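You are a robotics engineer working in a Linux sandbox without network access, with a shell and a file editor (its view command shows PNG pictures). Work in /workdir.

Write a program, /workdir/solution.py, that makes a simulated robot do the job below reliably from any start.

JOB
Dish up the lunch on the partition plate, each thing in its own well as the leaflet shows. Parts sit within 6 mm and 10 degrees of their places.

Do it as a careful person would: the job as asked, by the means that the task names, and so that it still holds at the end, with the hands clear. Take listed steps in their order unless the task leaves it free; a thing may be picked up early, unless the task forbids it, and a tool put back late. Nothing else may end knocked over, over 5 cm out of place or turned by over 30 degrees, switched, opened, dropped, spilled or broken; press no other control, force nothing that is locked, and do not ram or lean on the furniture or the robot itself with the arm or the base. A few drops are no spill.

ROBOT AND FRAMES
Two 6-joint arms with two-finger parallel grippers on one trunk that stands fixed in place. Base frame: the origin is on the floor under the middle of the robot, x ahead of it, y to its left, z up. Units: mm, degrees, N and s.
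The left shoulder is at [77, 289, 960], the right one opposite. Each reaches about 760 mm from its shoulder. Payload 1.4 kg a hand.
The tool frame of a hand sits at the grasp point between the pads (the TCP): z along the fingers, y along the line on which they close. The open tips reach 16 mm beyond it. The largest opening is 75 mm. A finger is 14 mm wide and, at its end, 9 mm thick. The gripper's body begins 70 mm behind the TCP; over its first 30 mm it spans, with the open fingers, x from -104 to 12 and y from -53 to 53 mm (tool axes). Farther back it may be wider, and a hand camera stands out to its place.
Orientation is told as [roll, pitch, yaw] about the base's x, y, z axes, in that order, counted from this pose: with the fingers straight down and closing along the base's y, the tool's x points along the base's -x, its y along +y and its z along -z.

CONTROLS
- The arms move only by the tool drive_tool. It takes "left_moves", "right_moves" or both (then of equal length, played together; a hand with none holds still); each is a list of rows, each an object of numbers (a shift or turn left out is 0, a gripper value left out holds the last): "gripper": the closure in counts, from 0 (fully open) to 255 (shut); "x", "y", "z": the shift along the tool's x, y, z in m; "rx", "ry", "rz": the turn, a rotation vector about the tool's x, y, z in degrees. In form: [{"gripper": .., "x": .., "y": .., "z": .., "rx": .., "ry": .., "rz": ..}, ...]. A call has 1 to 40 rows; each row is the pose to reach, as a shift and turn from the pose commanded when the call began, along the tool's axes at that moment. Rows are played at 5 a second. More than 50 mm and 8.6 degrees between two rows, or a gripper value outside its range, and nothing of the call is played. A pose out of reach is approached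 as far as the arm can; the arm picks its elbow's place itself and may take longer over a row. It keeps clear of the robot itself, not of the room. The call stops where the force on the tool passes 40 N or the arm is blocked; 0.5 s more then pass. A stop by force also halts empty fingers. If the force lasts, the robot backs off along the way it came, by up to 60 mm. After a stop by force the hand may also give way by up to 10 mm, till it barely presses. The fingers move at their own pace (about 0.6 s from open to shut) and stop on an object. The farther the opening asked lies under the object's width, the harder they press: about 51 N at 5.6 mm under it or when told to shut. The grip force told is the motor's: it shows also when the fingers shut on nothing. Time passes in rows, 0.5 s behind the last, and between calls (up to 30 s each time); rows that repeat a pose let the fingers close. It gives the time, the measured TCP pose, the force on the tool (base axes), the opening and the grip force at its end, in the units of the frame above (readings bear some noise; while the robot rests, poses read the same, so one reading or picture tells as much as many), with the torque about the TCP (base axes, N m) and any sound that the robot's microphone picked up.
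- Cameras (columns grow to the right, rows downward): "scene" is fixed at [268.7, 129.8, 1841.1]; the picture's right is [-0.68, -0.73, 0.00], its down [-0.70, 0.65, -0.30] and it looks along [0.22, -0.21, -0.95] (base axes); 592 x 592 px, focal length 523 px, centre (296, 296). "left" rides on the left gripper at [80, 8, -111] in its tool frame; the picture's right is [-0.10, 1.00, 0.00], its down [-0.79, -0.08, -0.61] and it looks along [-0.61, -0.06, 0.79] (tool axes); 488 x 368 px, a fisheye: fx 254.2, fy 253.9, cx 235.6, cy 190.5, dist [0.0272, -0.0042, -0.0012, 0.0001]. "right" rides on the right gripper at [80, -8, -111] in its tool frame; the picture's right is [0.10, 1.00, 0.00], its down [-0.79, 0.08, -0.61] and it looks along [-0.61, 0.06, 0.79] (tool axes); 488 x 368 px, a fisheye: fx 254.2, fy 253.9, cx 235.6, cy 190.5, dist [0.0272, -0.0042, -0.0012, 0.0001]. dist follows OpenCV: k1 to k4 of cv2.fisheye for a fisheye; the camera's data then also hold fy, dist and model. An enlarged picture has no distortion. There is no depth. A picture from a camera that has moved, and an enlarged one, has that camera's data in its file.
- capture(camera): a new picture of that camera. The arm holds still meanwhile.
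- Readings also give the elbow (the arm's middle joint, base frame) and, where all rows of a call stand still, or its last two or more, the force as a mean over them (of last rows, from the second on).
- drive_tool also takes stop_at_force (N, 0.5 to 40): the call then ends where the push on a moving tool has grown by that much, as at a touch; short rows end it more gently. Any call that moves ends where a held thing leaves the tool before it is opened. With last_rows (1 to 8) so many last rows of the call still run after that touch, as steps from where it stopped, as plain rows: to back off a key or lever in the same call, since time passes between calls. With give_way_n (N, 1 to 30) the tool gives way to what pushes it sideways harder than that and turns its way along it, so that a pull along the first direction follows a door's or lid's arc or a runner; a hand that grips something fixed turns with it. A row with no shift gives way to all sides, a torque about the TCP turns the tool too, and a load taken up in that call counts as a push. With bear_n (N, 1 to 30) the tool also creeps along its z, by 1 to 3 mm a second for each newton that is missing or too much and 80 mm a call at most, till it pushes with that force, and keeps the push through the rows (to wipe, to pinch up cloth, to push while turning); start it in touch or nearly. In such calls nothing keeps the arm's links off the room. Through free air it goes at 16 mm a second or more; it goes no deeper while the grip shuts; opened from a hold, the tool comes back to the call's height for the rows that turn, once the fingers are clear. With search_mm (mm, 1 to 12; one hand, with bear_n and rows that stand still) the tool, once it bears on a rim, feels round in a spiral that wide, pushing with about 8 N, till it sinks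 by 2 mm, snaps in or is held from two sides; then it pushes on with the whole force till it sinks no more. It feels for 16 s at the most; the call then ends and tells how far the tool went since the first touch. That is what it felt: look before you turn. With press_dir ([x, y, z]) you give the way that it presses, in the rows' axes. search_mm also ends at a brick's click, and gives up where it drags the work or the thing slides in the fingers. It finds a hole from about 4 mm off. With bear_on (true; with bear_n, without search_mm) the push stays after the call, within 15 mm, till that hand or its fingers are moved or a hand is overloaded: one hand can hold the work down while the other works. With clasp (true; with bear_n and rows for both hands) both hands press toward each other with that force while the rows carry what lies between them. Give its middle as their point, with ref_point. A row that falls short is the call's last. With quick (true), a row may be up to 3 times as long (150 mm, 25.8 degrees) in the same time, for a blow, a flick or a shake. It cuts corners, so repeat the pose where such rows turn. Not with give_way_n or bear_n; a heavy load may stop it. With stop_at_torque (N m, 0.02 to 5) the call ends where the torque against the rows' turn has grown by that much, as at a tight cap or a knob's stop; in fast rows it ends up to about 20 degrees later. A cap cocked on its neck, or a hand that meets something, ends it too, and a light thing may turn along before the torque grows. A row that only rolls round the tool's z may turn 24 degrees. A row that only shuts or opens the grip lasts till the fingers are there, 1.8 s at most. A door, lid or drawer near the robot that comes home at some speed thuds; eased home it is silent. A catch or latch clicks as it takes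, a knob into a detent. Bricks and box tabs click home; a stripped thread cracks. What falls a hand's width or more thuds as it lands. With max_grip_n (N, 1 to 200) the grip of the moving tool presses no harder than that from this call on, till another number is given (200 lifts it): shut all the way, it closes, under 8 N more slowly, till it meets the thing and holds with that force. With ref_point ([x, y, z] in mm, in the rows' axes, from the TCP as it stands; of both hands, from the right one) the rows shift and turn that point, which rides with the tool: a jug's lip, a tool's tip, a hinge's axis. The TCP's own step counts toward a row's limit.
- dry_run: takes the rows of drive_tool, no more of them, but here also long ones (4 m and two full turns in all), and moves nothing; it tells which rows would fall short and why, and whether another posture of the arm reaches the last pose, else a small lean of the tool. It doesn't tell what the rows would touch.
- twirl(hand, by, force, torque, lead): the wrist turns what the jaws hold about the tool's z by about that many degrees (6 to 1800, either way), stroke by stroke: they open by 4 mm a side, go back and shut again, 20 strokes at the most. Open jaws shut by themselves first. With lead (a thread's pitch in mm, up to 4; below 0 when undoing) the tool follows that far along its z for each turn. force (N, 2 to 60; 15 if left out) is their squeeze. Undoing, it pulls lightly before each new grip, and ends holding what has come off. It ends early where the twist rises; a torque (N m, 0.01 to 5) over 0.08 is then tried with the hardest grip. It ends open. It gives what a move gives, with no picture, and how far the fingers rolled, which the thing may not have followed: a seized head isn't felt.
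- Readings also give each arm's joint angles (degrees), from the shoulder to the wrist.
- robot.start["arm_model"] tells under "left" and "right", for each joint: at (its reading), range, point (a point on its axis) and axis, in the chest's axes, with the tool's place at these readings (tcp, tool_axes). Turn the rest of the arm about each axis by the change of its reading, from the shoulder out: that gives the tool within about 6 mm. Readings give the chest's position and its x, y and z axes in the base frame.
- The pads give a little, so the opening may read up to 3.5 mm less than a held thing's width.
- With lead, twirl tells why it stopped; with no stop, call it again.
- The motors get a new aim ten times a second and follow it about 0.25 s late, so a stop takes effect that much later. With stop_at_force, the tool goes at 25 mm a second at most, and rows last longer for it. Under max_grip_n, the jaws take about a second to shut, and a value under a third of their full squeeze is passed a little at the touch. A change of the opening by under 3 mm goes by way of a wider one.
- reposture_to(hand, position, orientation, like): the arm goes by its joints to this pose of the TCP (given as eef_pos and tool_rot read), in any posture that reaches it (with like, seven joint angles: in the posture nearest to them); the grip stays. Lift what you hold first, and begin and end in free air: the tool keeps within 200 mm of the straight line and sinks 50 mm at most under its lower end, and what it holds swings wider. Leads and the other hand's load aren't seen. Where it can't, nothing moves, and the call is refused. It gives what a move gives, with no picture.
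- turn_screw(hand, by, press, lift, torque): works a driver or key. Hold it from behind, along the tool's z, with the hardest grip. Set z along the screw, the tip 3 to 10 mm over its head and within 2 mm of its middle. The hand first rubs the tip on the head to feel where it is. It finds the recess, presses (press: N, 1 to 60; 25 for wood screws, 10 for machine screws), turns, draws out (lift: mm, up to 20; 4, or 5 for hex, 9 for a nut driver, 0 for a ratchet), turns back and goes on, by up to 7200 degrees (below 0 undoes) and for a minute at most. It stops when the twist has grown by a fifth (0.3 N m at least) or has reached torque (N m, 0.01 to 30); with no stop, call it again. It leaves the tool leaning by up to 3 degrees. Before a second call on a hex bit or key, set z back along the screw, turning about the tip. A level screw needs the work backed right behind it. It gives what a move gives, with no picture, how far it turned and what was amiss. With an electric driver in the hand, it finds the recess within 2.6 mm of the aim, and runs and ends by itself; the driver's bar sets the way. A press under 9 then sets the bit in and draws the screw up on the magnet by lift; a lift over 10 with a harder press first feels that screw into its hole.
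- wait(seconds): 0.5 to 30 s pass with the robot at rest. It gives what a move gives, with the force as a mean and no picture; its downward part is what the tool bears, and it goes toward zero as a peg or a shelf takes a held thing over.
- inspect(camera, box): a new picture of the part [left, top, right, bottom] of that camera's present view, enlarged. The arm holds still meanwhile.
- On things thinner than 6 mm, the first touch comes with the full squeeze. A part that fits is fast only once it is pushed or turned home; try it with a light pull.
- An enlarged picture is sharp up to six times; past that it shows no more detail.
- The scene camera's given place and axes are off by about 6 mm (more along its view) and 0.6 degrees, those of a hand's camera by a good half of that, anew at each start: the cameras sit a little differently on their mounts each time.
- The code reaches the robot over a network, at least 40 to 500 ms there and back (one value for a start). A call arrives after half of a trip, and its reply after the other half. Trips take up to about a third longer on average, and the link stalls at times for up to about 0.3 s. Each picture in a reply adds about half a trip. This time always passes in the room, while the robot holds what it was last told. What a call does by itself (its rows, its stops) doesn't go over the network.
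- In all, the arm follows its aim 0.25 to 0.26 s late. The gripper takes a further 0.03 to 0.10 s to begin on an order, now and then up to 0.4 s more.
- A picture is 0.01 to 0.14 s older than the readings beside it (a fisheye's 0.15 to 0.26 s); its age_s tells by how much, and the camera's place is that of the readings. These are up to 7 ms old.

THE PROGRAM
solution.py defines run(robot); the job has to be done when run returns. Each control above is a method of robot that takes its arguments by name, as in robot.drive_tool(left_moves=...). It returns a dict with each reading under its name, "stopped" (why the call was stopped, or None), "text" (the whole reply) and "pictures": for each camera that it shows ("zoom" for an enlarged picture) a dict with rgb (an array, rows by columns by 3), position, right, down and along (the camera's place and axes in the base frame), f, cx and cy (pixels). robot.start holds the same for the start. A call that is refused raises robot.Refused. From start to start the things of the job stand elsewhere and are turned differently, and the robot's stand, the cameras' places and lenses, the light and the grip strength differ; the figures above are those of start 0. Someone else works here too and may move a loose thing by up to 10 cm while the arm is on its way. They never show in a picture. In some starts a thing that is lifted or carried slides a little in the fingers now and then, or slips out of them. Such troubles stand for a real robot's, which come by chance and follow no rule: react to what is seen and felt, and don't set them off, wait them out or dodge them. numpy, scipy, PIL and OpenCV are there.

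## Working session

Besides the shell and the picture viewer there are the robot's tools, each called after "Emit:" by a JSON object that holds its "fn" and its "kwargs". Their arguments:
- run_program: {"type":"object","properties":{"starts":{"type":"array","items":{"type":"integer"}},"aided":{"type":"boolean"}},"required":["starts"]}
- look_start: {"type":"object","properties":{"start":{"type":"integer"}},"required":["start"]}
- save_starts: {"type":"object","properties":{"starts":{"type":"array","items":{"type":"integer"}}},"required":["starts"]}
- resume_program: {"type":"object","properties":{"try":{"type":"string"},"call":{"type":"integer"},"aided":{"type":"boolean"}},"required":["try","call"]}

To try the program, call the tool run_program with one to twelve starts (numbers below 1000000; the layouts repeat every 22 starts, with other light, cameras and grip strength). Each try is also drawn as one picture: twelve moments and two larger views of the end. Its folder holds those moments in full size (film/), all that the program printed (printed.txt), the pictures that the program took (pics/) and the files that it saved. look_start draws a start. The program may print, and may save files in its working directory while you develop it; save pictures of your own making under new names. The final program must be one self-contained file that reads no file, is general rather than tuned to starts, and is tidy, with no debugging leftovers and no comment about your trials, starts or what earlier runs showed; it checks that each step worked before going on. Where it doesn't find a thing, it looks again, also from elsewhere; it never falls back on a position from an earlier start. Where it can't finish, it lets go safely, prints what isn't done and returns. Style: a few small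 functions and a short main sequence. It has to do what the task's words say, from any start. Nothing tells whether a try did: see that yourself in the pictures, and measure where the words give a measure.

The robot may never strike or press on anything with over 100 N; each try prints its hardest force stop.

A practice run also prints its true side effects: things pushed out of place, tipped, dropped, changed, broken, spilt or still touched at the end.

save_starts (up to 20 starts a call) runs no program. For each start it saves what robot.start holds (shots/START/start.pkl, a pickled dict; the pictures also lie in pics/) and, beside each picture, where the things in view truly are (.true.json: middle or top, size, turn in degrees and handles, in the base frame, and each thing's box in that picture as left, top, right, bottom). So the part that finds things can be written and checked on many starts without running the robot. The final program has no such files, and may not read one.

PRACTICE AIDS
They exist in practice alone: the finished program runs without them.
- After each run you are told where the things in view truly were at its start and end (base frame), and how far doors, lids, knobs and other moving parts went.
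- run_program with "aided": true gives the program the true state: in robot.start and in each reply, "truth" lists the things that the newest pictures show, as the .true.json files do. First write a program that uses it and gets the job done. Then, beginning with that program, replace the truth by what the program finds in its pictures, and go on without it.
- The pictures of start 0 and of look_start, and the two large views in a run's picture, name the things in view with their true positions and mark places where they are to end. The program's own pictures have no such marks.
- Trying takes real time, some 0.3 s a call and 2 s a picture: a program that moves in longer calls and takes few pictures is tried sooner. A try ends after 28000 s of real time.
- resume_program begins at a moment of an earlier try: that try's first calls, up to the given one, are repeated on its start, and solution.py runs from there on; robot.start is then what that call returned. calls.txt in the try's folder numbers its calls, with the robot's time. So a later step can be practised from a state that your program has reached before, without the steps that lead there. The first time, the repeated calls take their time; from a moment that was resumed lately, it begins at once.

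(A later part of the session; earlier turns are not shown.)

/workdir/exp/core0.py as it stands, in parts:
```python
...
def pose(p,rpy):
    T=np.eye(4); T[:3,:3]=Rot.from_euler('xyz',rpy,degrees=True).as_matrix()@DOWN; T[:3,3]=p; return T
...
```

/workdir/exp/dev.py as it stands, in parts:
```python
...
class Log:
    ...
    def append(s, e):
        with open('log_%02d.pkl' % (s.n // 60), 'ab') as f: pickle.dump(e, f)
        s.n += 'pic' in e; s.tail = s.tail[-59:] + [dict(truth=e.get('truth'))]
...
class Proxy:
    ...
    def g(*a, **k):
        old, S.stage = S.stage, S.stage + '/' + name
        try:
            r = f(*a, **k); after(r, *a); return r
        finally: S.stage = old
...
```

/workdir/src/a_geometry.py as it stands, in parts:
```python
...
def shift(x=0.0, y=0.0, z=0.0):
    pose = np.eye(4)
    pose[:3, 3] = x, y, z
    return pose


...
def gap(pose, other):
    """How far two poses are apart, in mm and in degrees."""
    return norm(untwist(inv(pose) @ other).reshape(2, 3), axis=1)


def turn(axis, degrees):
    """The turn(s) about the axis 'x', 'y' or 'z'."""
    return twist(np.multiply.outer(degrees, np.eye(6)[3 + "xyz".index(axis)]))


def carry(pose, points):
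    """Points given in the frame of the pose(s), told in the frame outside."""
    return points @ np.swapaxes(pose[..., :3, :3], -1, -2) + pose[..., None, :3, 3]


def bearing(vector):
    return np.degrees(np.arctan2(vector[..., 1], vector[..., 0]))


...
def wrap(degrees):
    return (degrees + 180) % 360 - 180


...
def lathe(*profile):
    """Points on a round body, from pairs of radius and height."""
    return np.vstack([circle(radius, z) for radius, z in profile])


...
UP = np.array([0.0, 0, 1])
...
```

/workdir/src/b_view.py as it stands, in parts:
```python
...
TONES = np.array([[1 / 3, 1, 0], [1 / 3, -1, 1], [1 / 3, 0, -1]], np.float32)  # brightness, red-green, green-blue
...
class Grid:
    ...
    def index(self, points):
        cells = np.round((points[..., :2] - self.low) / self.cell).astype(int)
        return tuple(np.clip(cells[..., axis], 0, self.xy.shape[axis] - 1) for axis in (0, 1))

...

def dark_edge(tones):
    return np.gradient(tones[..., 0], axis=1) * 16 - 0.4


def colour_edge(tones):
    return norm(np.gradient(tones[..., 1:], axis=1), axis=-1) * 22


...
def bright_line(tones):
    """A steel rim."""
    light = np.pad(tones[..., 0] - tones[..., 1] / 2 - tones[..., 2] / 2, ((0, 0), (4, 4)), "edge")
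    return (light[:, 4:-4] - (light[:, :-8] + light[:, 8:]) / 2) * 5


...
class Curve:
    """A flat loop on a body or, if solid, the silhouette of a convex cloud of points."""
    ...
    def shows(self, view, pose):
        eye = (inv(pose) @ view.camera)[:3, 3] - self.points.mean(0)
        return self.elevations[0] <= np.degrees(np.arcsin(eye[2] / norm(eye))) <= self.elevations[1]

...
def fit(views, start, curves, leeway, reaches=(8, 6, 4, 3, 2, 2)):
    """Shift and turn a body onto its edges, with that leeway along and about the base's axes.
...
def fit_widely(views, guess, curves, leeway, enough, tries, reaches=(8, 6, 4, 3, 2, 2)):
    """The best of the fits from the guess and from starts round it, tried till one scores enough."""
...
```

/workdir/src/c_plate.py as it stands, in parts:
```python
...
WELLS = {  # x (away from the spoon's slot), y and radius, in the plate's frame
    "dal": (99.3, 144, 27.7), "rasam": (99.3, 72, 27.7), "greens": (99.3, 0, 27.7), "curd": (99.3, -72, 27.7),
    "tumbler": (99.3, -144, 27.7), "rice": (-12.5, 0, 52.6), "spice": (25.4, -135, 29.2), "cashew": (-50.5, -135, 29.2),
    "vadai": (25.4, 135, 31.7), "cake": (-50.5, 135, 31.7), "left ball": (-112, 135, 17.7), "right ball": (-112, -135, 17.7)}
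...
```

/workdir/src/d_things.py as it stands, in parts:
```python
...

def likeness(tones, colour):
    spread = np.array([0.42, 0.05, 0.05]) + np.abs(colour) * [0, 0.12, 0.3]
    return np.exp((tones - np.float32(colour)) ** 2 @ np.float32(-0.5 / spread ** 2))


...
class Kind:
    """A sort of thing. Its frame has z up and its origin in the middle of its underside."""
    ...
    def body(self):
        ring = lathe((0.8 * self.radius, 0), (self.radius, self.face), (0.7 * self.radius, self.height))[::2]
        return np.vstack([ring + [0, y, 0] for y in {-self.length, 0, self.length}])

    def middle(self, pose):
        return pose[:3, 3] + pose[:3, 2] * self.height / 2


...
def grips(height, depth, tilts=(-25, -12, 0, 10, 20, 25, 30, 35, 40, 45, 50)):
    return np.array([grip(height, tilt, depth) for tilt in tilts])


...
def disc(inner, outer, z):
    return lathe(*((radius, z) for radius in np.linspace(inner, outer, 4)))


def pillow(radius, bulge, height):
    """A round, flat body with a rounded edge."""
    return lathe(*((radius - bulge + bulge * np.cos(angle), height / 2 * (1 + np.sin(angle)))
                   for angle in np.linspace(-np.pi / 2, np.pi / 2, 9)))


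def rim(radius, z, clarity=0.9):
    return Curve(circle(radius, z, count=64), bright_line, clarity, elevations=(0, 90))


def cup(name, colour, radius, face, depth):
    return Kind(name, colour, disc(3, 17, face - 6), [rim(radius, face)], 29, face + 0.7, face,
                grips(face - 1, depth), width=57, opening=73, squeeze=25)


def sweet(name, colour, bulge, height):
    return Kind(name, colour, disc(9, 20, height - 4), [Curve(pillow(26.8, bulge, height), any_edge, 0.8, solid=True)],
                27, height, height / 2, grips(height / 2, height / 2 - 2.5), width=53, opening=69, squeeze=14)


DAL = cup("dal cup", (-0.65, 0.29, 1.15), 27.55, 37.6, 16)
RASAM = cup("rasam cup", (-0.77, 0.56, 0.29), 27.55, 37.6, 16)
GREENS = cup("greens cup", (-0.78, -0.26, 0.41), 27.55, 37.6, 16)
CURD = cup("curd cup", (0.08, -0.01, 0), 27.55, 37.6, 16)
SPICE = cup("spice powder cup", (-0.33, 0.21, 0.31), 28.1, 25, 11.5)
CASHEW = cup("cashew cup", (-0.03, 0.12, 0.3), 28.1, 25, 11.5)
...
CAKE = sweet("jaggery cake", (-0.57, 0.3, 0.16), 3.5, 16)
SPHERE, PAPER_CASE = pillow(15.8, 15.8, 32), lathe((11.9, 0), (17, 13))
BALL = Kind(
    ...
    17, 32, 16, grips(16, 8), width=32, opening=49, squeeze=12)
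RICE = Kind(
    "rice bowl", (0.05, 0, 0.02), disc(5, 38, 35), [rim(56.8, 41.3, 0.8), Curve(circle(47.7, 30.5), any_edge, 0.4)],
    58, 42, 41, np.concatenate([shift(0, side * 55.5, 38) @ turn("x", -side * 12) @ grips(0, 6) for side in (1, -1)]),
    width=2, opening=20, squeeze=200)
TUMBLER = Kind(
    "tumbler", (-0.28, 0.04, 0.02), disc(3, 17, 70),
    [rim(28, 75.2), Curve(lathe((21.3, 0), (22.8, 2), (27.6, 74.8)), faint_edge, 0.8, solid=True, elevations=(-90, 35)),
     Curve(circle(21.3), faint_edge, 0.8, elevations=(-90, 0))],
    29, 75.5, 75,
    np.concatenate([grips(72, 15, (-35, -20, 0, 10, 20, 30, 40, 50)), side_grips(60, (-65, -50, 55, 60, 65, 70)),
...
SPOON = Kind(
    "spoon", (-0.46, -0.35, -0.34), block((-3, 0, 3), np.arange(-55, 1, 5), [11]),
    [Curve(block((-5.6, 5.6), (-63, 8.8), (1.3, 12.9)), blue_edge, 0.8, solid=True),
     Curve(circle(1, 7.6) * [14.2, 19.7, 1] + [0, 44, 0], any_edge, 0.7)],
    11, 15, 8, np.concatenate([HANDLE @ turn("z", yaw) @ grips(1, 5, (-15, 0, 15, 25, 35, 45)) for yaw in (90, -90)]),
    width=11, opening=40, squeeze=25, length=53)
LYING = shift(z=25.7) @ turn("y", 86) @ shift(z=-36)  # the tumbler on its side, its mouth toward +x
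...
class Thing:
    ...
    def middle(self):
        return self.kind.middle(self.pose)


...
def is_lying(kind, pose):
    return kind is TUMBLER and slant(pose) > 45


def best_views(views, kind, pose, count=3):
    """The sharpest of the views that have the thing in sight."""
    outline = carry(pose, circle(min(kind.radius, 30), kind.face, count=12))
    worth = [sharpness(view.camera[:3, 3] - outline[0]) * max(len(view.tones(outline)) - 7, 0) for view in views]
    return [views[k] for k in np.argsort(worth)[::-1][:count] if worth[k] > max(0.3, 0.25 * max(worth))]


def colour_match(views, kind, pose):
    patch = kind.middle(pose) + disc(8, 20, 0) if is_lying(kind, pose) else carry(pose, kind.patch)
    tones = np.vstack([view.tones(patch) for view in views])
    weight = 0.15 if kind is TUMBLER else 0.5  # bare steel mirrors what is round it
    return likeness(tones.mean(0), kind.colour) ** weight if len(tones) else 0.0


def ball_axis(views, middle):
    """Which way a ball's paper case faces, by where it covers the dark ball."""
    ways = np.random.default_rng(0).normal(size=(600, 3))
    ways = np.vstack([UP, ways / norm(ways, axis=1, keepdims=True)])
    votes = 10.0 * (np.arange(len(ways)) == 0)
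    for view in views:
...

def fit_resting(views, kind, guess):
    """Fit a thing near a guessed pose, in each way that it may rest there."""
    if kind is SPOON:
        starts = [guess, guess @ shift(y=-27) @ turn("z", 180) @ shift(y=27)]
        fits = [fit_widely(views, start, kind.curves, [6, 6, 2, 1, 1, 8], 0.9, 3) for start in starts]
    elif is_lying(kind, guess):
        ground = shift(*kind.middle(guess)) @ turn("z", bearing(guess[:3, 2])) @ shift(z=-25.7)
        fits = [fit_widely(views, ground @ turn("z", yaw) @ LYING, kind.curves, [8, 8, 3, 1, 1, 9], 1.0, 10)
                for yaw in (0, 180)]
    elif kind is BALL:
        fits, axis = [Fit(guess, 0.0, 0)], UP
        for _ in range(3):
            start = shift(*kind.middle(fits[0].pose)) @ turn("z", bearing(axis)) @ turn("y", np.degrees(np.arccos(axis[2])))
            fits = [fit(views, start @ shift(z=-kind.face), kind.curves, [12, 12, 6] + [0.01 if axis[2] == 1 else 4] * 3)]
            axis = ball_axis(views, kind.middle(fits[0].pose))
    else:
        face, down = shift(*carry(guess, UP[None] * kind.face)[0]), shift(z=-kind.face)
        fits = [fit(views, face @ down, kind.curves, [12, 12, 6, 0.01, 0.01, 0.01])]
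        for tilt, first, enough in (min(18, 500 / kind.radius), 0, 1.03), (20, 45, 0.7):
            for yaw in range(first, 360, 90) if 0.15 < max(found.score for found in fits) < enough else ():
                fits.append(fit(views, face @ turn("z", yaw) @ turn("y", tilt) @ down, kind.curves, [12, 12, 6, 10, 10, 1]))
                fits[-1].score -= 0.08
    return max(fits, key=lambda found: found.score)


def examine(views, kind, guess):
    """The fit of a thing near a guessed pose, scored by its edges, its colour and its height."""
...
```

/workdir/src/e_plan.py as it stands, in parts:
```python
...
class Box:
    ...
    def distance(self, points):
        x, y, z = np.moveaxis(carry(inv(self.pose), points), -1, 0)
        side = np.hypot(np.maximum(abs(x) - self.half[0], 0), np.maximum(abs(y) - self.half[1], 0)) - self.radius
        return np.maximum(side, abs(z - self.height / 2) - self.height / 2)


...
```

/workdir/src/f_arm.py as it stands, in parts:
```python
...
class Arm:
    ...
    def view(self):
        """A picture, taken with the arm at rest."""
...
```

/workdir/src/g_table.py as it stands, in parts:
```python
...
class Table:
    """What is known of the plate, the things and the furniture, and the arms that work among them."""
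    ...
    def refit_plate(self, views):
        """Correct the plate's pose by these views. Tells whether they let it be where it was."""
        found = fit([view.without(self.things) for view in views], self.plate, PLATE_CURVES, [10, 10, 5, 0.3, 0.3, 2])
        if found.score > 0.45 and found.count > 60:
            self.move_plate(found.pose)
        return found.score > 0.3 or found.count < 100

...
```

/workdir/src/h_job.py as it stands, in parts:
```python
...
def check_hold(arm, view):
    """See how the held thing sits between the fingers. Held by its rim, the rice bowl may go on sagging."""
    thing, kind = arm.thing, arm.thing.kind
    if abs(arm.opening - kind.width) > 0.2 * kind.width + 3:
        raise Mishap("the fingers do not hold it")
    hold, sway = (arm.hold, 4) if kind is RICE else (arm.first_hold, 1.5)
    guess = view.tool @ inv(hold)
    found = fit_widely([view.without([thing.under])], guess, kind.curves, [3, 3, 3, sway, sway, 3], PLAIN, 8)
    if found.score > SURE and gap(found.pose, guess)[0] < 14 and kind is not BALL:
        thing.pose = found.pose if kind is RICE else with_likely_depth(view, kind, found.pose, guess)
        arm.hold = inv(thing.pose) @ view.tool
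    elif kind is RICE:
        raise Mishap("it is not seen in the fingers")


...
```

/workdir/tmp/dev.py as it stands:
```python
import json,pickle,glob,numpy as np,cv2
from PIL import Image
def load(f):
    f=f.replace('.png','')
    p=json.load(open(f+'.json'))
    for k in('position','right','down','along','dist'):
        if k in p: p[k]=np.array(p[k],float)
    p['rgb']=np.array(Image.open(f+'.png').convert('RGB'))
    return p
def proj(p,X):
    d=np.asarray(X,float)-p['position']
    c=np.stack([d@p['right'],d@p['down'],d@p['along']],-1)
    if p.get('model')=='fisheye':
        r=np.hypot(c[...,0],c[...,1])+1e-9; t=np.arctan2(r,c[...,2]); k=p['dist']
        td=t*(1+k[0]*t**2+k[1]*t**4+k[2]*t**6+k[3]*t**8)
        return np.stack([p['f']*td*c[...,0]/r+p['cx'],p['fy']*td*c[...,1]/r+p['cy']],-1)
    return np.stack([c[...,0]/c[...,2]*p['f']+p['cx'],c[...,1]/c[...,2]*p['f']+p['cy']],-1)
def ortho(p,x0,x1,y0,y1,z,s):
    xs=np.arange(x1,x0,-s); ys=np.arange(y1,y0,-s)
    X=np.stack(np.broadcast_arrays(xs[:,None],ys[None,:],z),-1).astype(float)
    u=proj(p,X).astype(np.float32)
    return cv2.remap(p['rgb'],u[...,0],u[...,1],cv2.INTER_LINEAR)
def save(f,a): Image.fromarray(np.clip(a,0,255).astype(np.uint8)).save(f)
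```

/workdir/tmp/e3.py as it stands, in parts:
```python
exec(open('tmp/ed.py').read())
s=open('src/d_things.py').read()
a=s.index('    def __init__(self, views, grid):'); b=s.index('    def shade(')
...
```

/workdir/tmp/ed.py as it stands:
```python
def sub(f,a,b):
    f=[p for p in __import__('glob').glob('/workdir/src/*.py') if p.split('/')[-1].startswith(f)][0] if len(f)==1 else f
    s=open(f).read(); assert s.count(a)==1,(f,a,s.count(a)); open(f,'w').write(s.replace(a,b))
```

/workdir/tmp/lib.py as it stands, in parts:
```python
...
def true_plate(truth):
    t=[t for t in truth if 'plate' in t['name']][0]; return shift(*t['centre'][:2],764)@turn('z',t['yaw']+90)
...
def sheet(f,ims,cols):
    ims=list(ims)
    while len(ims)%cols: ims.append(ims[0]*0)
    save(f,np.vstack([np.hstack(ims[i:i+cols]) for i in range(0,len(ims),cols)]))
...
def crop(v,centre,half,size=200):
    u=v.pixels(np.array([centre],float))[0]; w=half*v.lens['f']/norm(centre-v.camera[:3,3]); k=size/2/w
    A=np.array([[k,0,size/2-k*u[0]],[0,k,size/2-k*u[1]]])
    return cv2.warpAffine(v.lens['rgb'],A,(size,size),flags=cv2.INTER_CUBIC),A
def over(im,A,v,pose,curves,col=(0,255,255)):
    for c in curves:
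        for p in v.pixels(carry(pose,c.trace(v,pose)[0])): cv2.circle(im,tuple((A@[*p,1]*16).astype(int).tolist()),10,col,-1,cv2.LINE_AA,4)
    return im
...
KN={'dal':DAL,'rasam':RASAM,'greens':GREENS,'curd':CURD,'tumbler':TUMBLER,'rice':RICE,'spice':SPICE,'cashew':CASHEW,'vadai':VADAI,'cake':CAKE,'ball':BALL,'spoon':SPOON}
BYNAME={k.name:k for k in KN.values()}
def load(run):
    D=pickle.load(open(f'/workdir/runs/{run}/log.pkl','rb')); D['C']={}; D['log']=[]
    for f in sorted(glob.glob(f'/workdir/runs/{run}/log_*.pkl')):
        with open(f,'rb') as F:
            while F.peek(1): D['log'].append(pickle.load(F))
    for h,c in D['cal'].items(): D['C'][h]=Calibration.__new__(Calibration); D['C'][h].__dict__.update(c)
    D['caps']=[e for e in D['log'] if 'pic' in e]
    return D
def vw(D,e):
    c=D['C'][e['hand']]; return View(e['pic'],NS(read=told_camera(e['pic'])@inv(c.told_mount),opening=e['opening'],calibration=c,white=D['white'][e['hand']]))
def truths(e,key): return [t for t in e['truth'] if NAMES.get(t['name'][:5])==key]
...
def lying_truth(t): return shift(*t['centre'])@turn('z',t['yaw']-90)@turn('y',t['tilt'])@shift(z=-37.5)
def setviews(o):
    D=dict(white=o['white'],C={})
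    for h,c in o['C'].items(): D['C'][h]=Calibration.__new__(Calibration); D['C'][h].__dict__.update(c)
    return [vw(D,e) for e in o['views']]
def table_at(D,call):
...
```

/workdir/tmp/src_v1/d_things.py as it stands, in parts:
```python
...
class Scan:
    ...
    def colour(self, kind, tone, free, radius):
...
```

```bash
cd /workdir && export OMP_NUM_THREADS=1; cat > tmp/e4.py <<'EOF'
exec(open('tmp/ed.py').read())
s=open('src/d_things.py').read()
a=s.index('SPHERE, PAPER_CASE'); b=s.index('RICE = Kind(')
s=s[:a]+'''DOME = lathe(*((15.6 * np.cos(angle), 16 + 15.6 * np.sin(angle)) for angle in np.linspace(-0.26, np.pi / 2, 9)))
BALL = Kind(
    "sesame ball", (-0.62, 0.05, 0.03), disc(2, 10, 20), [Curve(DOME, dark_edge, 0.8, solid=True)],  # over its case
    17, 32, 16, grips(16, 8), width=32, opening=49, squeeze=12)
'''+s[b:]
a=s.index('def colour_match'); b=s.index('def fit_resting')
s=s[:a]+'''def colour_match(views, kind, pose):
    patch = kind.middle(pose) + disc(8, 20, 0) if is_lying(kind, pose) else carry(pose, kind.patch)
    tones = np.vstack([view.tones(patch) for view in views])
    if not len(tones):
        return 0.0
    glares = np.array([0, 0.05, 0.12, 0.25, 0.5] if kind in GLOSSY else [0])
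    colours = np.log(np.exp(kind.colour @ inv(TONES)) + np.outer(glares, LAMP)) @ TONES
    match = max(likeness(tones.mean(0), colour, 0.8) * (1 - glare / 2) for colour, glare in zip(colours, glares))
    return match ** (0.2 if kind is TUMBLER else 0.8)  # bare steel mirrors what is round it


'''+s[b:]
a=s.index('    elif kind is BALL:'); b=s.index('    return max(fits, key=lambda found: found.score)\n\n\ndef examine')
s=s[:a]+'''    else:
        face, down = shift(*carry(guess, UP[None] * kind.face)[0]), shift(z=-kind.face)
        fits = [fit(views, face @ down, kind.curves, [12, 12, 6, 0.01, 0.01, 0.01])]
        leaning = [(min(18, 500 / kind.radius), range(0, 360, 90), 1.03), (20, range(45, 360, 90), 0.7)]
        for tilt, yaws, enough in [(70, range(0, 360, 30), 1.1)] if kind is BALL else leaning:
            for yaw in yaws if 0.15 < max(found.score for found in fits) < enough else ():
                fits.append(fit(views, face @ turn("z", yaw) @ turn("y", tilt) @ down, kind.curves, [12, 12, 6, 10, 10, 4]))
                fits[-1].score -= 0.08
'''+s[b:]
open('src/d_things.py','w').write(s)
sub('d','''def likeness(tones, colour):
    spread = np.array([0.42, 0.05, 0.05])''','''def likeness(tones, colour, shade=0.42):
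    spread = np.array([shade, 0.05, 0.05])''')
sub('d','(-0.65, 0.29, 1.15)','(-0.7, 0.29, 1.2)')
sub('d','(-0.77, 0.56, 0.29)','(-0.8, 0.57, 0.31)')
sub('d','(-0.78, -0.26, 0.41)','(-0.83, -0.26, 0.43)')
sub('d','''SPICE = cup(''','''GLOSSY, LAMP = (DAL, RASAM, GREENS), (0.8, 1, 1.3)  # these mirror the lamp's light
SPICE = cup(''')
sub('d','pillow(26.8, bulge','pillow(26.6, bulge')
sub('b','''def dark_edge(tones):
    return np.gradient(tones[..., 0], axis=1) * 16 - 0.4


def colour_edge(tones):
    return norm(np.gradient(tones[..., 1:], axis=1), axis=-1) * 22
''','''def dark_edge(tones):
    """Darker inside, or of another colour."""
    slope = np.gradient(tones, axis=1)
    return 16 * slope[..., 0] + 22 * norm(slope[..., 1:], axis=-1) - 0.4
''')
sub('h',' < 14 and kind is not BALL:',' < 14:')
EOF
python3 tmp/e4.py; cat > tmp/t61.py <<'EOF'
exec(open('tmp/lib.py').read())
def groups(D,a,b):
    L=D['log']; return [e for i,e in enumerate(L[:-1]) if 'pic' in e and a<=e['call']<=b and 'pic' not in L[i+1]]
D=load('015_start0'); ims=[]
for a,b in (252,255),(256,262),(263,268),(338,343),(495,499):
    G=groups(D,a,b); V=[vw(D,e) for e in G]; T=table_at(D,a); x=T.things[4]
    if a<300:
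        T.refit_plate(V); t=truths(G[-1],'tumbler')[0]; g=T.plate@inv(true_plate(G[-1]['truth']))@lying_truth(t)
        seat=T.plate@shift(*WELLS['rice'][:2],-10)@turn('z',-75)@LYING
        F=[fit(V,g,TUMBLER.curves,[8,8,.3,.01,.01,10]),fit(V,seat,TUMBLER.curves,[8,8,.3,.01,.01,10]),fit_widely(V,seat,TUMBLER.curves,[7,7,.2,.01,.01,9],1,16),examine(V,TUMBLER,seat)]
        print(a,len(V),[('%.2f'%f.score,gap(f.pose,g)[0].round(1),round(wrap(bearing(f.pose[:3,2])-bearing(g[:3,2])))) for f in F],colour_match(V,TUMBLER,g)); f=F[0]
    else: f=examine(V,TUMBLER,x.pose); print(a,f.score,[b.distance(carry(f.pose,TUMBLER.body())).min() for b in T.furniture])
    for v in V[:2]: im,A=crop(v,TUMBLER.middle(f.pose),70,280); ims.append(over(im,A,v,f.pose,[k for k in TUMBLER.curves if k.shows(v,f.pose)]))
sheet('tmp/o.png',ims,5)
EOF
python3 tmp/t61.py
```

```text
252 2 [('0.16', np.float64(14.3), -7), ('0.25', np.float64(74.9), 168), ('0.53', np.float64(73.7), 172), ('0.49', np.float64(73.8), 172)] 0.7963953522671783
256 3 [('0.11', np.float64(5.1), -10), ('0.27', np.float64(74.9), 171), ('0.57', np.float64(73.7), 172), ('0.52', np.float64(73.7), 172)] 0.8036552495171224
263 2 [('0.18', np.float64(8.5), -1), ('0.32', np.float64(85.0), 173), ('0.56', np.float64(74.1), 171), ('0.34', np.float64(94.7), 176)] 0.8535648128320756
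338 0.5468444134362893 [np.float64(5.690171536445746), np.float64(-20.0), np.float64(723.5567354422508), np.float64(763.7158081033118)]
495 0.6305117398418115 [np.float64(7.4034350487573874), np.float64(-20.0), np.float64(729.8738056247529), np.float64(770.5843897911386)]
```

```bash
cd /workdir && export OMP_NUM_THREADS=1; cat tmp/t49.py | head -30; python3 tmp/t57.py rice; cp tmp/o.png tmp/o1.png; NOMINAL=1 python3 tmp/bench.py rice,curd well,plate | cut -c1-90
```

```text
exec(open('tmp/lib.py').read())
SET=pickle.load(open('tmp/set.pkl','rb')); R={}
for o in SET:
    if o['ctx'] not in('well','stack','lying-plate'): continue
    V=setviews(o); T=Table.__new__(Table); T.plate=o['plate']; T.things=[Thing(BYNAME[n],None,pose=p) for n,p,_ in o['things']]; T.refit_plate(V)
    L=lunch(); ly=Thing(TUMBLER,shift(*WELLS['rice'][:2],-10)@turn('z',o['call']*37)@LYING)
    for x,(n,p,placed) in zip(L+[ly],o['things']+[o['things'][5]]):
        x.seat=x.well; x.pose=T.plate@x.well
        if p is None or norm(p[:2,3]-x.pose[:2,3])<50 and x is not ly or (x is ly and (o['run']=='013_start2' or placed or norm(p[:2,3]-x.pose[:2,3])<80)): continue
        if any(q is not None and norm(q[:2,3]-x.pose[:2,3])<30 for m,q,_ in o['things']) and not x.under: continue
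        if x.under:
            x.under.pose=T.plate@x.under.well
            if not any(q is not None and norm(q[:3,3]-x.under.pose[:3,3])<10 for m,q,_ in o['things']): continue
            if any(q is not None and norm(q[:3,3]-x.pose[:3,3])<10 for m,q,_ in o['things']): continue
        if not best_views(V,x.kind,x.pose): continue
        if x.under: x.under.seat=x.under.well
        f=T.reexamine(V,x)
        if x.under: print('z%.0f'%(inv(x.pose)@f.pose)[2,3],end=' ')
        if 0: print('ball',np.vstack([v.tones(carry(f.pose,BALL.patch)) for v in best_views(V,BALL,x.pose)]).mean(0),'%.2f'%f.score)
        R.setdefault(x.kind.name+(' upper' if x.under else '')+(' lying' if x is ly else ''),[]).append(f.score)
for k,r in R.items(): print(k,len(r),np.sort(r)[-4:].round(2))
[17, 18, 18, 19, 22]
0 015_start0 461 plate 0.53 col 0.96 [ 0.46 -0.47 -0.67] t0/0
1 015_start0 483 well 0.88 col 0.96 [-0.42 -1.3   0.14] t0/0
2 015_start11 199 well 0.70 col 0.86 [ 1.05 -0.23  0.14] t0/0
3 015_start11 263 well 0.59 col 0.91 [-0.23  0.43  0.04] t0/0
4 015_start4 422 well 0.71 col 0.86 [ 0.1  -0.78  0.13] t0/0
5 015_start4 485 well 0.66 col 0.91 [-0.38 -0.02  0.02] t0/0
6 015_start6 463 well 0.84 col 0.95 [1.09 0.03 0.13] t0/0
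7 015_start6 492 well 0.81 col 0.92 [0.97 0.94 0.12] t0/0
8 015_start6 525 well 0.78 col 0.97 [-0.03  0.71  0.01] t0/0
9 015_start7 188 well 0.64 col 0.89 [0.71 0.28 0.13] t0/0
10 015_start7 333 well 0.56 col 0.96 [0.4  0.46 0.02] t0/0
11 015_start9 212 well 0.99 col 0.97 [ 0.82 -0.37  0.09] t0/0
12 015_start9 273 well 0.83 col 0.99 [-0.18 -1.45  0.05] t0/0
curd     mat          n 6 score min 0.72 med 0.94 | col min 0.69 | xy med 3.4 max 6.5 | z 
curd     plate        n 1 score min 0.53 med 0.53 | col min 0.96 | xy med 0.7 max 0.7 | z 
curd     well         n 7 score min 0.64 med 0.81 | col min 0.86 | xy med 1.1 max 1.4 | z 
rice     mat          n23 score min 0.56 med 0.80 | col min 0.78 | xy med 3.2 max 4.8 | z 
rice     well         n 5 score min 0.56 med 0.66 | col min 0.91 | xy med 0.6 max 1.5 | z 
```

View /workdir/tmp/o1.png

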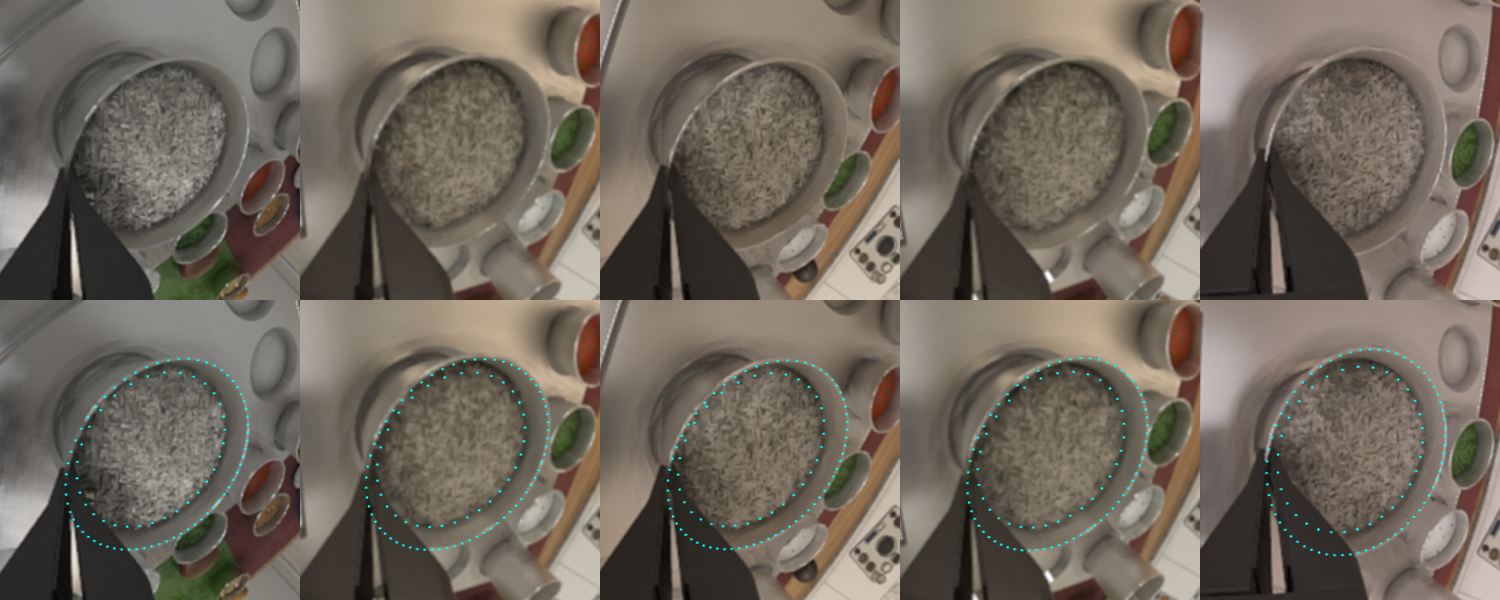

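View /workdir/tmp/o.png

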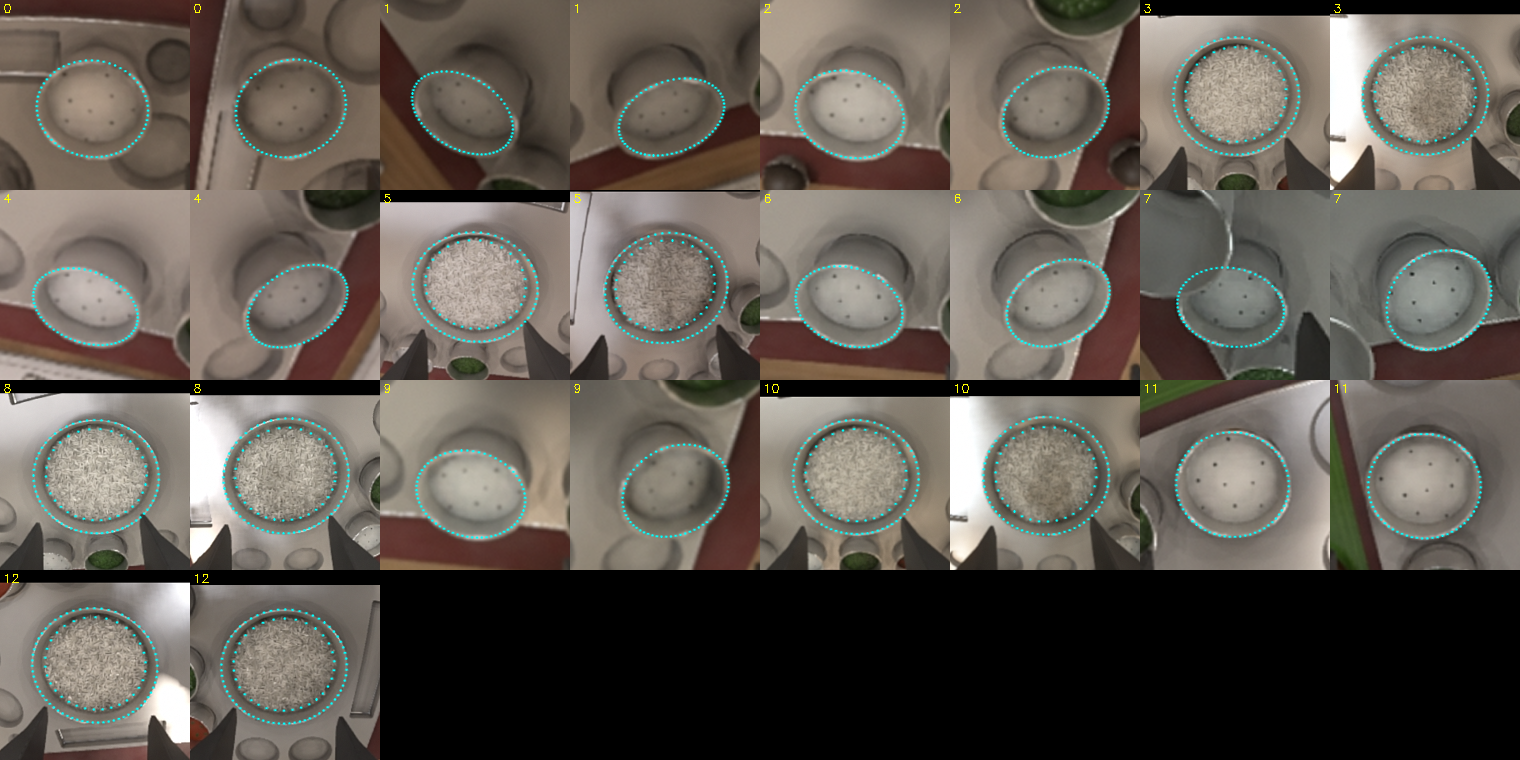

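```bash
cd /workdir && export OMP_NUM_THREADS=1; cat > tmp/sep.py <<'EOF'
# true against false scores.  sep.py keys   (PATCH=file)
exec(open('tmp/lib.py').read())
import os
SET=pickle.load(open('tmp/set.pkl','rb')); keys=sys.argv[1].split(',')
for o in SET:
    o['V']=setviews(o) if 0 else None
def prep(o):
    V=setviews(o); T=Table.__new__(Table); T.plate=o['plate']; T.things=[Thing(BYNAME[n],None,pose=p) for n,p,_ in o['things']]; W=o['W']
    if 'mat' not in o['ctx']: T.refit_plate(V); W=T.plate@inv(o['tplate'])
    return V,T,carry(W,np.array([o['t']['centre']]))[0]
variants=[l for l in open(os.environ['PATCH']).read().split('\n#--\n')] if os.environ.get('PATCH') else ['']
R={}
for i,o in enumerate(SET):
    V,T,c=prep(o); rng=np.random.default_rng(i)
    for vi,code in enumerate(variants):
      exec(code)
      for key in keys:
        kind=KN[key]; add=lambda tag,f: R.setdefault((key,vi),{}).setdefault(tag,[]).append(f.score)
        if o['key']==key:
            if not o['ctx'].startswith('lying') and kind is not SPOON:
                add('true-'+('mat' if o['ctx']=='mat' else 'plate'),examine(V,kind,shift(*c-UP*kind.height/2+[1.5,-1.5,0])))
        elif i%5==0: add('other',examine(V,kind,shift(*c[:2],c[2]-KN[o['key']].height/2)))
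        if 'mat' not in o['ctx'] and i%2==0:
            P=[T.plate@shift(x,y,-10) for x,y,r in WELLS.values() if abs(r-kind.radius)<7]
            P=[p for p in P if all(q is None or norm(q[:2,3]-p[:2,3])>45 for _,q,_ in o['things']) and norm(p[:2,3]-c[:2])<140]
            for p in P[:1]:
                f=examine(V,kind,p)
                if f.count>40 and all(q is None or norm(q[:2,3]-f.pose[:2,3])>30 for _,q,_ in o['things']): add('empty',f)
for k,r in sorted(R.items()):
    print(k,' | '.join('%s n%d %s'%(t,len(s),np.sort(s)[[0,min(1,len(s)-1),len(s)//2]] if 'true' in t else np.sort(s)[-2:]) for t,s in sorted(r.items())))
EOF
cat > tmp/p1.py <<'EOF'
resp=bright_line
for k in CURD,RICE,TUMBLER,DAL,CASHEW: k.curves[0].response=resp
#--
resp=lambda t: bright_line(t)*2
for k in CURD,RICE,TUMBLER,DAL,CASHEW: k.curves[0].response=resp
#--
resp=lambda t: bright_line(t)*3.5
for k in CURD,RICE,TUMBLER,DAL,CASHEW: k.curves[0].response=resp
EOF
PATCH=tmp/p1.py python3 tmp/sep.py curd,cashew > tmp/o1.txt & PATCH=tmp/p1.py python3 tmp/sep.py rice,tumbler; wait; cat tmp/o1.txt
```

```text
('rice', 0) empty n17 [0.22 0.22] | other n42 [0.1  0.12] | true-mat n23 [0.57 0.77 0.8 ] | true-plate n5 [0.47 0.5  0.56]
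('rice', 1) empty n17 [0.23 0.25] | other n42 [0.13 0.13] | true-mat n23 [0.77 0.84 0.96] | true-plate n5 [0.64 0.66 0.76]
('rice', 2) empty n17 [0.32 0.4 ] | other n42 [0.16 0.19] | true-mat n23 [0.82 0.83 0.99] | true-plate n5 [0.72 0.74 0.85]
('tumbler', 0) empty n27 [0.16 0.19] | other n44 [0.12 0.13] | true-mat n5 [0.68 0.73 0.85] | true-plate n6 [0.59 0.63 0.79]
('tumbler', 1) empty n28 [0.13 0.32] | other n44 [0.18 0.3 ] | true-mat n5 [0.89 0.9  1.  ] | true-plate n6 [0.79 0.8  0.9 ]
('tumbler', 2) empty n28 [0.18 0.33] | other n44 [0.33 0.34] | true-mat n5 [0.91 0.94 1.01] | true-plate n6 [0.81 0.82 0.91]
('cashew', 0) empty n29 [0.02 0.03] | other n45 [0.51 0.55] | true-mat n7 [1.03 1.03 1.05] | true-plate n6 [0.93 0.95 1.03]
('cashew', 1) empty n29 [0.04 0.04] | other n45 [0.51 0.55] | true-mat n7 [1.03 1.05 1.05] | true-plate n6 [1.   1.03 1.05]
('cashew', 2) empty n29 [0.05 0.06] | other n45 [0.51 0.55] | true-mat n7 [1.03 1.05 1.05] | true-plate n6 [1.   1.03 1.06]
('curd', 0) empty n29 [0.34 0.35] | other n45 [0.18 0.18] | true-mat n6 [0.72 0.85 0.97] | true-plate n8 [0.53 0.53 0.69]
('curd', 1) empty n29 [0.95 0.96] | other n45 [0.32 0.33] | true-mat n6 [0.72 0.9  0.99] | true-plate n8 [0.69 0.71 0.78]
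('curd', 2) empty n29 [0.79 0.95] | other n45 [0.43 0.44] | true-mat n6 [0.72 0.91 0.99] | true-plate n8 [0.77 0.77 0.81]
```

```bash
cd /workdir && export OMP_NUM_THREADS=1; sed -i "s/^                if f.count>40 and all(q is None or norm(q\[:2,3\]-f.pose\[:2,3\])>30 for _,q,_ in o\['things'\]): add('empty',f)/                if f.count>40 and all(q is None or norm(q[:2,3]-f.pose[:2,3])>30 for _,q,_ in o['things']):\n                    add('empty',f)\n                    if f.score>.45: print(key,o['run'],o['call'],'%.2f'%f.score,(inv(T.plate)@f.pose)[:3,3],slant(f.pose).round(),(inv(T.plate)@p)[:3,3])/" tmp/sep.py; cat > tmp/p1.py <<'EOF'
resp=lambda t: bright_line(t)*2
for k in CURD,RICE,TUMBLER,DAL,CASHEW: k.curves[0].response=resp
EOF
PATCH=tmp/p1.py python3 tmp/sep.py curd
```

```text
curd 015_start0 404 0.96 [83.48 -5.72 -5.84] 42.0 [ 99.3  -0.  -10. ]
curd 015_start0 431 0.95 [ 82.95 -76.94  -7.36] 39.0 [ 99.3 -72.  -10. ]
curd 015_start11 199 0.45 [ 100.82 -140.03  -18.64] 13.0 [  99.3 -144.   -10. ]
curd 015_start6 492 0.59 [  24.59 -140.95  -20.06] 0.0 [  25.4 -135.   -10. ]
curd 015_start6 696 0.55 [100.18  65.33 -10.22] 24.0 [ 99.3  72.  -10. ]
curd 015_start9 151 0.54 [102.14   1.37 -25.5 ] 0.0 [ 99.3   0.  -10. ]
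curd 015_start9 183 0.63 [101.52 -70.4  -26.72] 0.0 [ 99.3 -72.  -10. ]
('curd', 0) empty n29 [0.95 0.96] | other n45 [0.32 0.33] | true-mat n6 [0.72 0.9  0.99] | true-plate n8 [0.69 0.71 0.78]
```

```bash
cd /workdir && export OMP_NUM_THREADS=1; cat > tmp/t62.py <<'EOF'
exec(open('tmp/lib.py').read())
CURD.curves[0].response=lambda t: bright_line(t)*2
SET=pickle.load(open('tmp/set.pkl','rb')); ims=[]
for run,call,w in ('015_start0',404,'greens'),('015_start0',431,'curd'),('015_start6',696,'rasam'),('015_start9',183,'curd'):
    o=[o for o in SET if o['run']==run and o['call']==call][0]
    V=setviews(o); T=Table.__new__(Table); T.plate=o['plate']; T.things=[Thing(BYNAME[n],None,pose=p) for n,p,_ in o['things']]; T.refit_plate(V)
    p=T.plate@shift(*WELLS[w][:2],-10); f=examine(V,CURD,p); print(f.score,f.count,len(best_views(V,CURD,p)))
    for v in V: im,A=crop(v,CURD.middle(p),70,300); ims.append(over(im,A,v,f.pose,CURD.curves))
sheet('tmp/o.png',ims,4)
EOF
python3 tmp/t62.py
```

```text
0.9581815361626772 64 2
0.947950316759067 64 2
0.5504351068309884 47 1
0.6259034947169642 64 1
```

View /workdir/tmp/o.png

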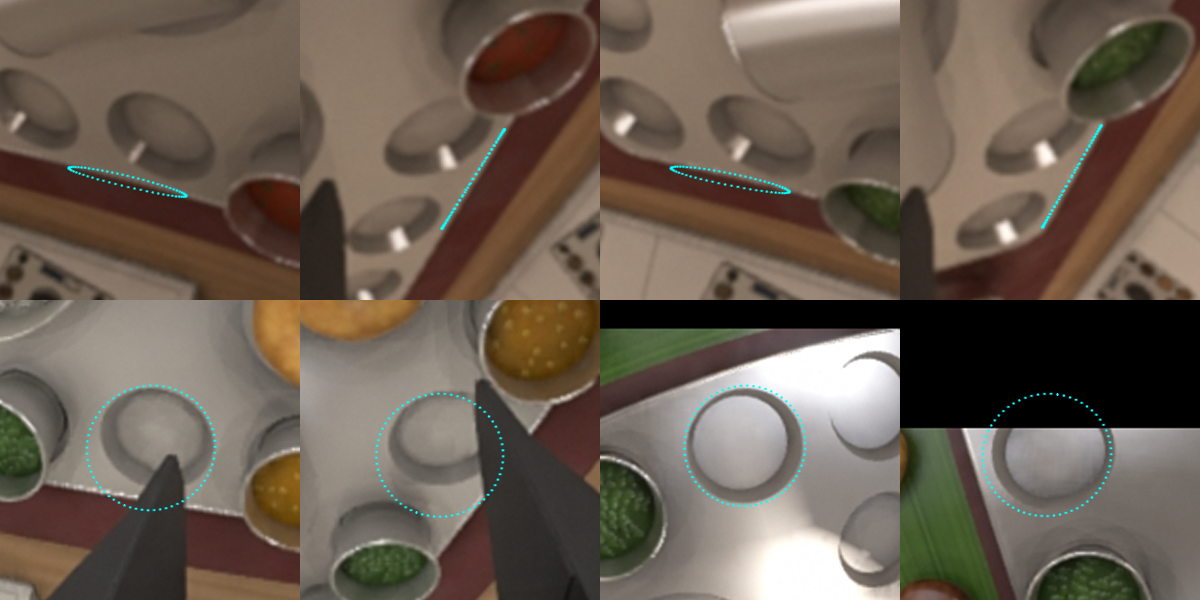

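```bash
cd /workdir && export OMP_NUM_THREADS=1; python3 - <<'EOF'
exec(open('tmp/ed.py').read())
sub('d','elevations=(0, 90))','elevations=(9, 90))')
sub('tmp/sep.py',"add=lambda tag,f: R.setdefault((key,vi),{}).setdefault(tag,[]).append(f.score)","add=lambda tag,f: R.setdefault((key,vi),{}).setdefault(tag,[]).append(f.score*(np.exp(-(max(751-carry(f.pose,kind.body())[:,2].min()-(T.plate[2,3]-764),0)/6)**2) if 'mat' not in o['ctx'] else 1))")
sub('tmp/sep.py',"if f.score>.45: print","if 0: print")
EOF
cat > tmp/p1.py <<'EOF'
def ridge(a,b):
    def f(tones):
        light = np.pad(tones[..., 0] - tones[..., 1] / 2 - tones[..., 2] / 2, ((0, 0), (4, 4)), "edge")
        d=light[:,4:-4]-np.array([light[:,:-8],light[:,8:]])
        return d.mean(0)*a+d.min(0).clip(0)*b
    return f
for k in CURD,RICE,TUMBLER,DAL,CASHEW: k.curves[0].response=ridge(10,0)
#--
for k in CURD,RICE,TUMBLER,DAL,CASHEW: k.curves[0].response=ridge(5,10)
#--
for k in CURD,RICE,TUMBLER,DAL,CASHEW: k.curves[0].response=ridge(8,8)
EOF
PATCH=tmp/p1.py python3 tmp/sep.py curd,dal > tmp/o1.txt & PATCH=tmp/p1.py python3 tmp/sep.py rice,tumbler; wait; cat tmp/o1.txt
```

```text
('rice', 0) empty n17 [0.14 0.18] | other n42 [0.09 0.13] | true-mat n23 [0.77 0.84 0.96] | true-plate n5 [0.64 0.66 0.76]
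('rice', 1) empty n17 [0.18 0.2 ] | other n42 [0.08 0.14] | true-mat n23 [0.58 0.79 0.85] | true-plate n5 [0.62 0.66 0.74]
('rice', 2) empty n17 [0.13 0.16] | other n42 [0.09 0.12] | true-mat n23 [0.71 0.81 0.92] | true-plate n5 [0.65 0.69 0.78]
('tumbler', 0) empty n28 [0.1  0.13] | other n44 [0.18 0.32] | true-mat n5 [0.89 0.9  1.  ] | true-plate n6 [0.79 0.8  0.9 ]
('tumbler', 1) empty n28 [0.11 0.13] | other n44 [0.32 0.34] | true-mat n5 [0.8  0.83 0.93] | true-plate n6 [0.64 0.73 0.85]
('tumbler', 2) empty n28 [0.1  0.14] | other n44 [0.32 0.34] | true-mat n5 [0.85 0.88 0.98] | true-plate n6 [0.74 0.77 0.88]
('curd', 0) empty n28 [0.18 0.22] | other n45 [0.32 0.33] | true-mat n6 [0.72 0.9  0.99] | true-plate n8 [0.69 0.71 0.78]
('curd', 1) empty n29 [0.18 0.2 ] | other n45 [0.29 0.3 ] | true-mat n6 [0.65 0.83 0.91] | true-plate n8 [0.6  0.63 0.71]
('curd', 2) empty n29 [0.21 0.23] | other n45 [0.34 0.36] | true-mat n6 [0.68 0.87 0.94] | true-plate n8 [0.67 0.68 0.75]
('dal', 0) empty n28 [0.01 0.02] | other n44 [0.53 0.77] | true-mat n5 [0.81 0.81 0.88] | true-plate n8 [0.86 0.87 0.9 ]
('dal', 1) empty n29 [0.02 0.02] | other n44 [0.61 0.76] | true-mat n5 [0.8  0.81 0.88] | true-plate n8 [0.81 0.82 0.86]
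('dal', 2) empty n29 [0.01 0.02] | other n44 [0.58 0.77] | true-mat n5 [0.81 0.81 0.88] | true-plate n8 [0.85 0.86 0.89]
```

```bash
cd /workdir; ls; wc -l src/*.py; cat build.sh; free -m
```

```text
brief.sh
build.sh
exp
pics
runs
shots
show.sh
solution.py
src
start0
tmp
  151 src/a_geometry.py
  242 src/b_view.py
  122 src/c_plate.py
  248 src/d_things.py
  164 src/e_plan.py
  121 src/f_arm.py
  231 src/g_table.py
  176 src/h_job.py
 1455 total
#!/bin/sh
# ./build.sh        -> final solution.py ;  ./build.sh dev [extra.py] -> with logging
cd /workdir; cat src/*.py > solution.py
if [ "$1" = dev ]; then cat exp/dev.py $2 >> solution.py; fi
python3 -c "import ast;ast.parse(open('solution.py').read())" && wc -l solution.py
               total        used        free      shared  buff/cache   available
Mem:            3987         346        3308          13         561        3640
Swap:              0           0           0
```

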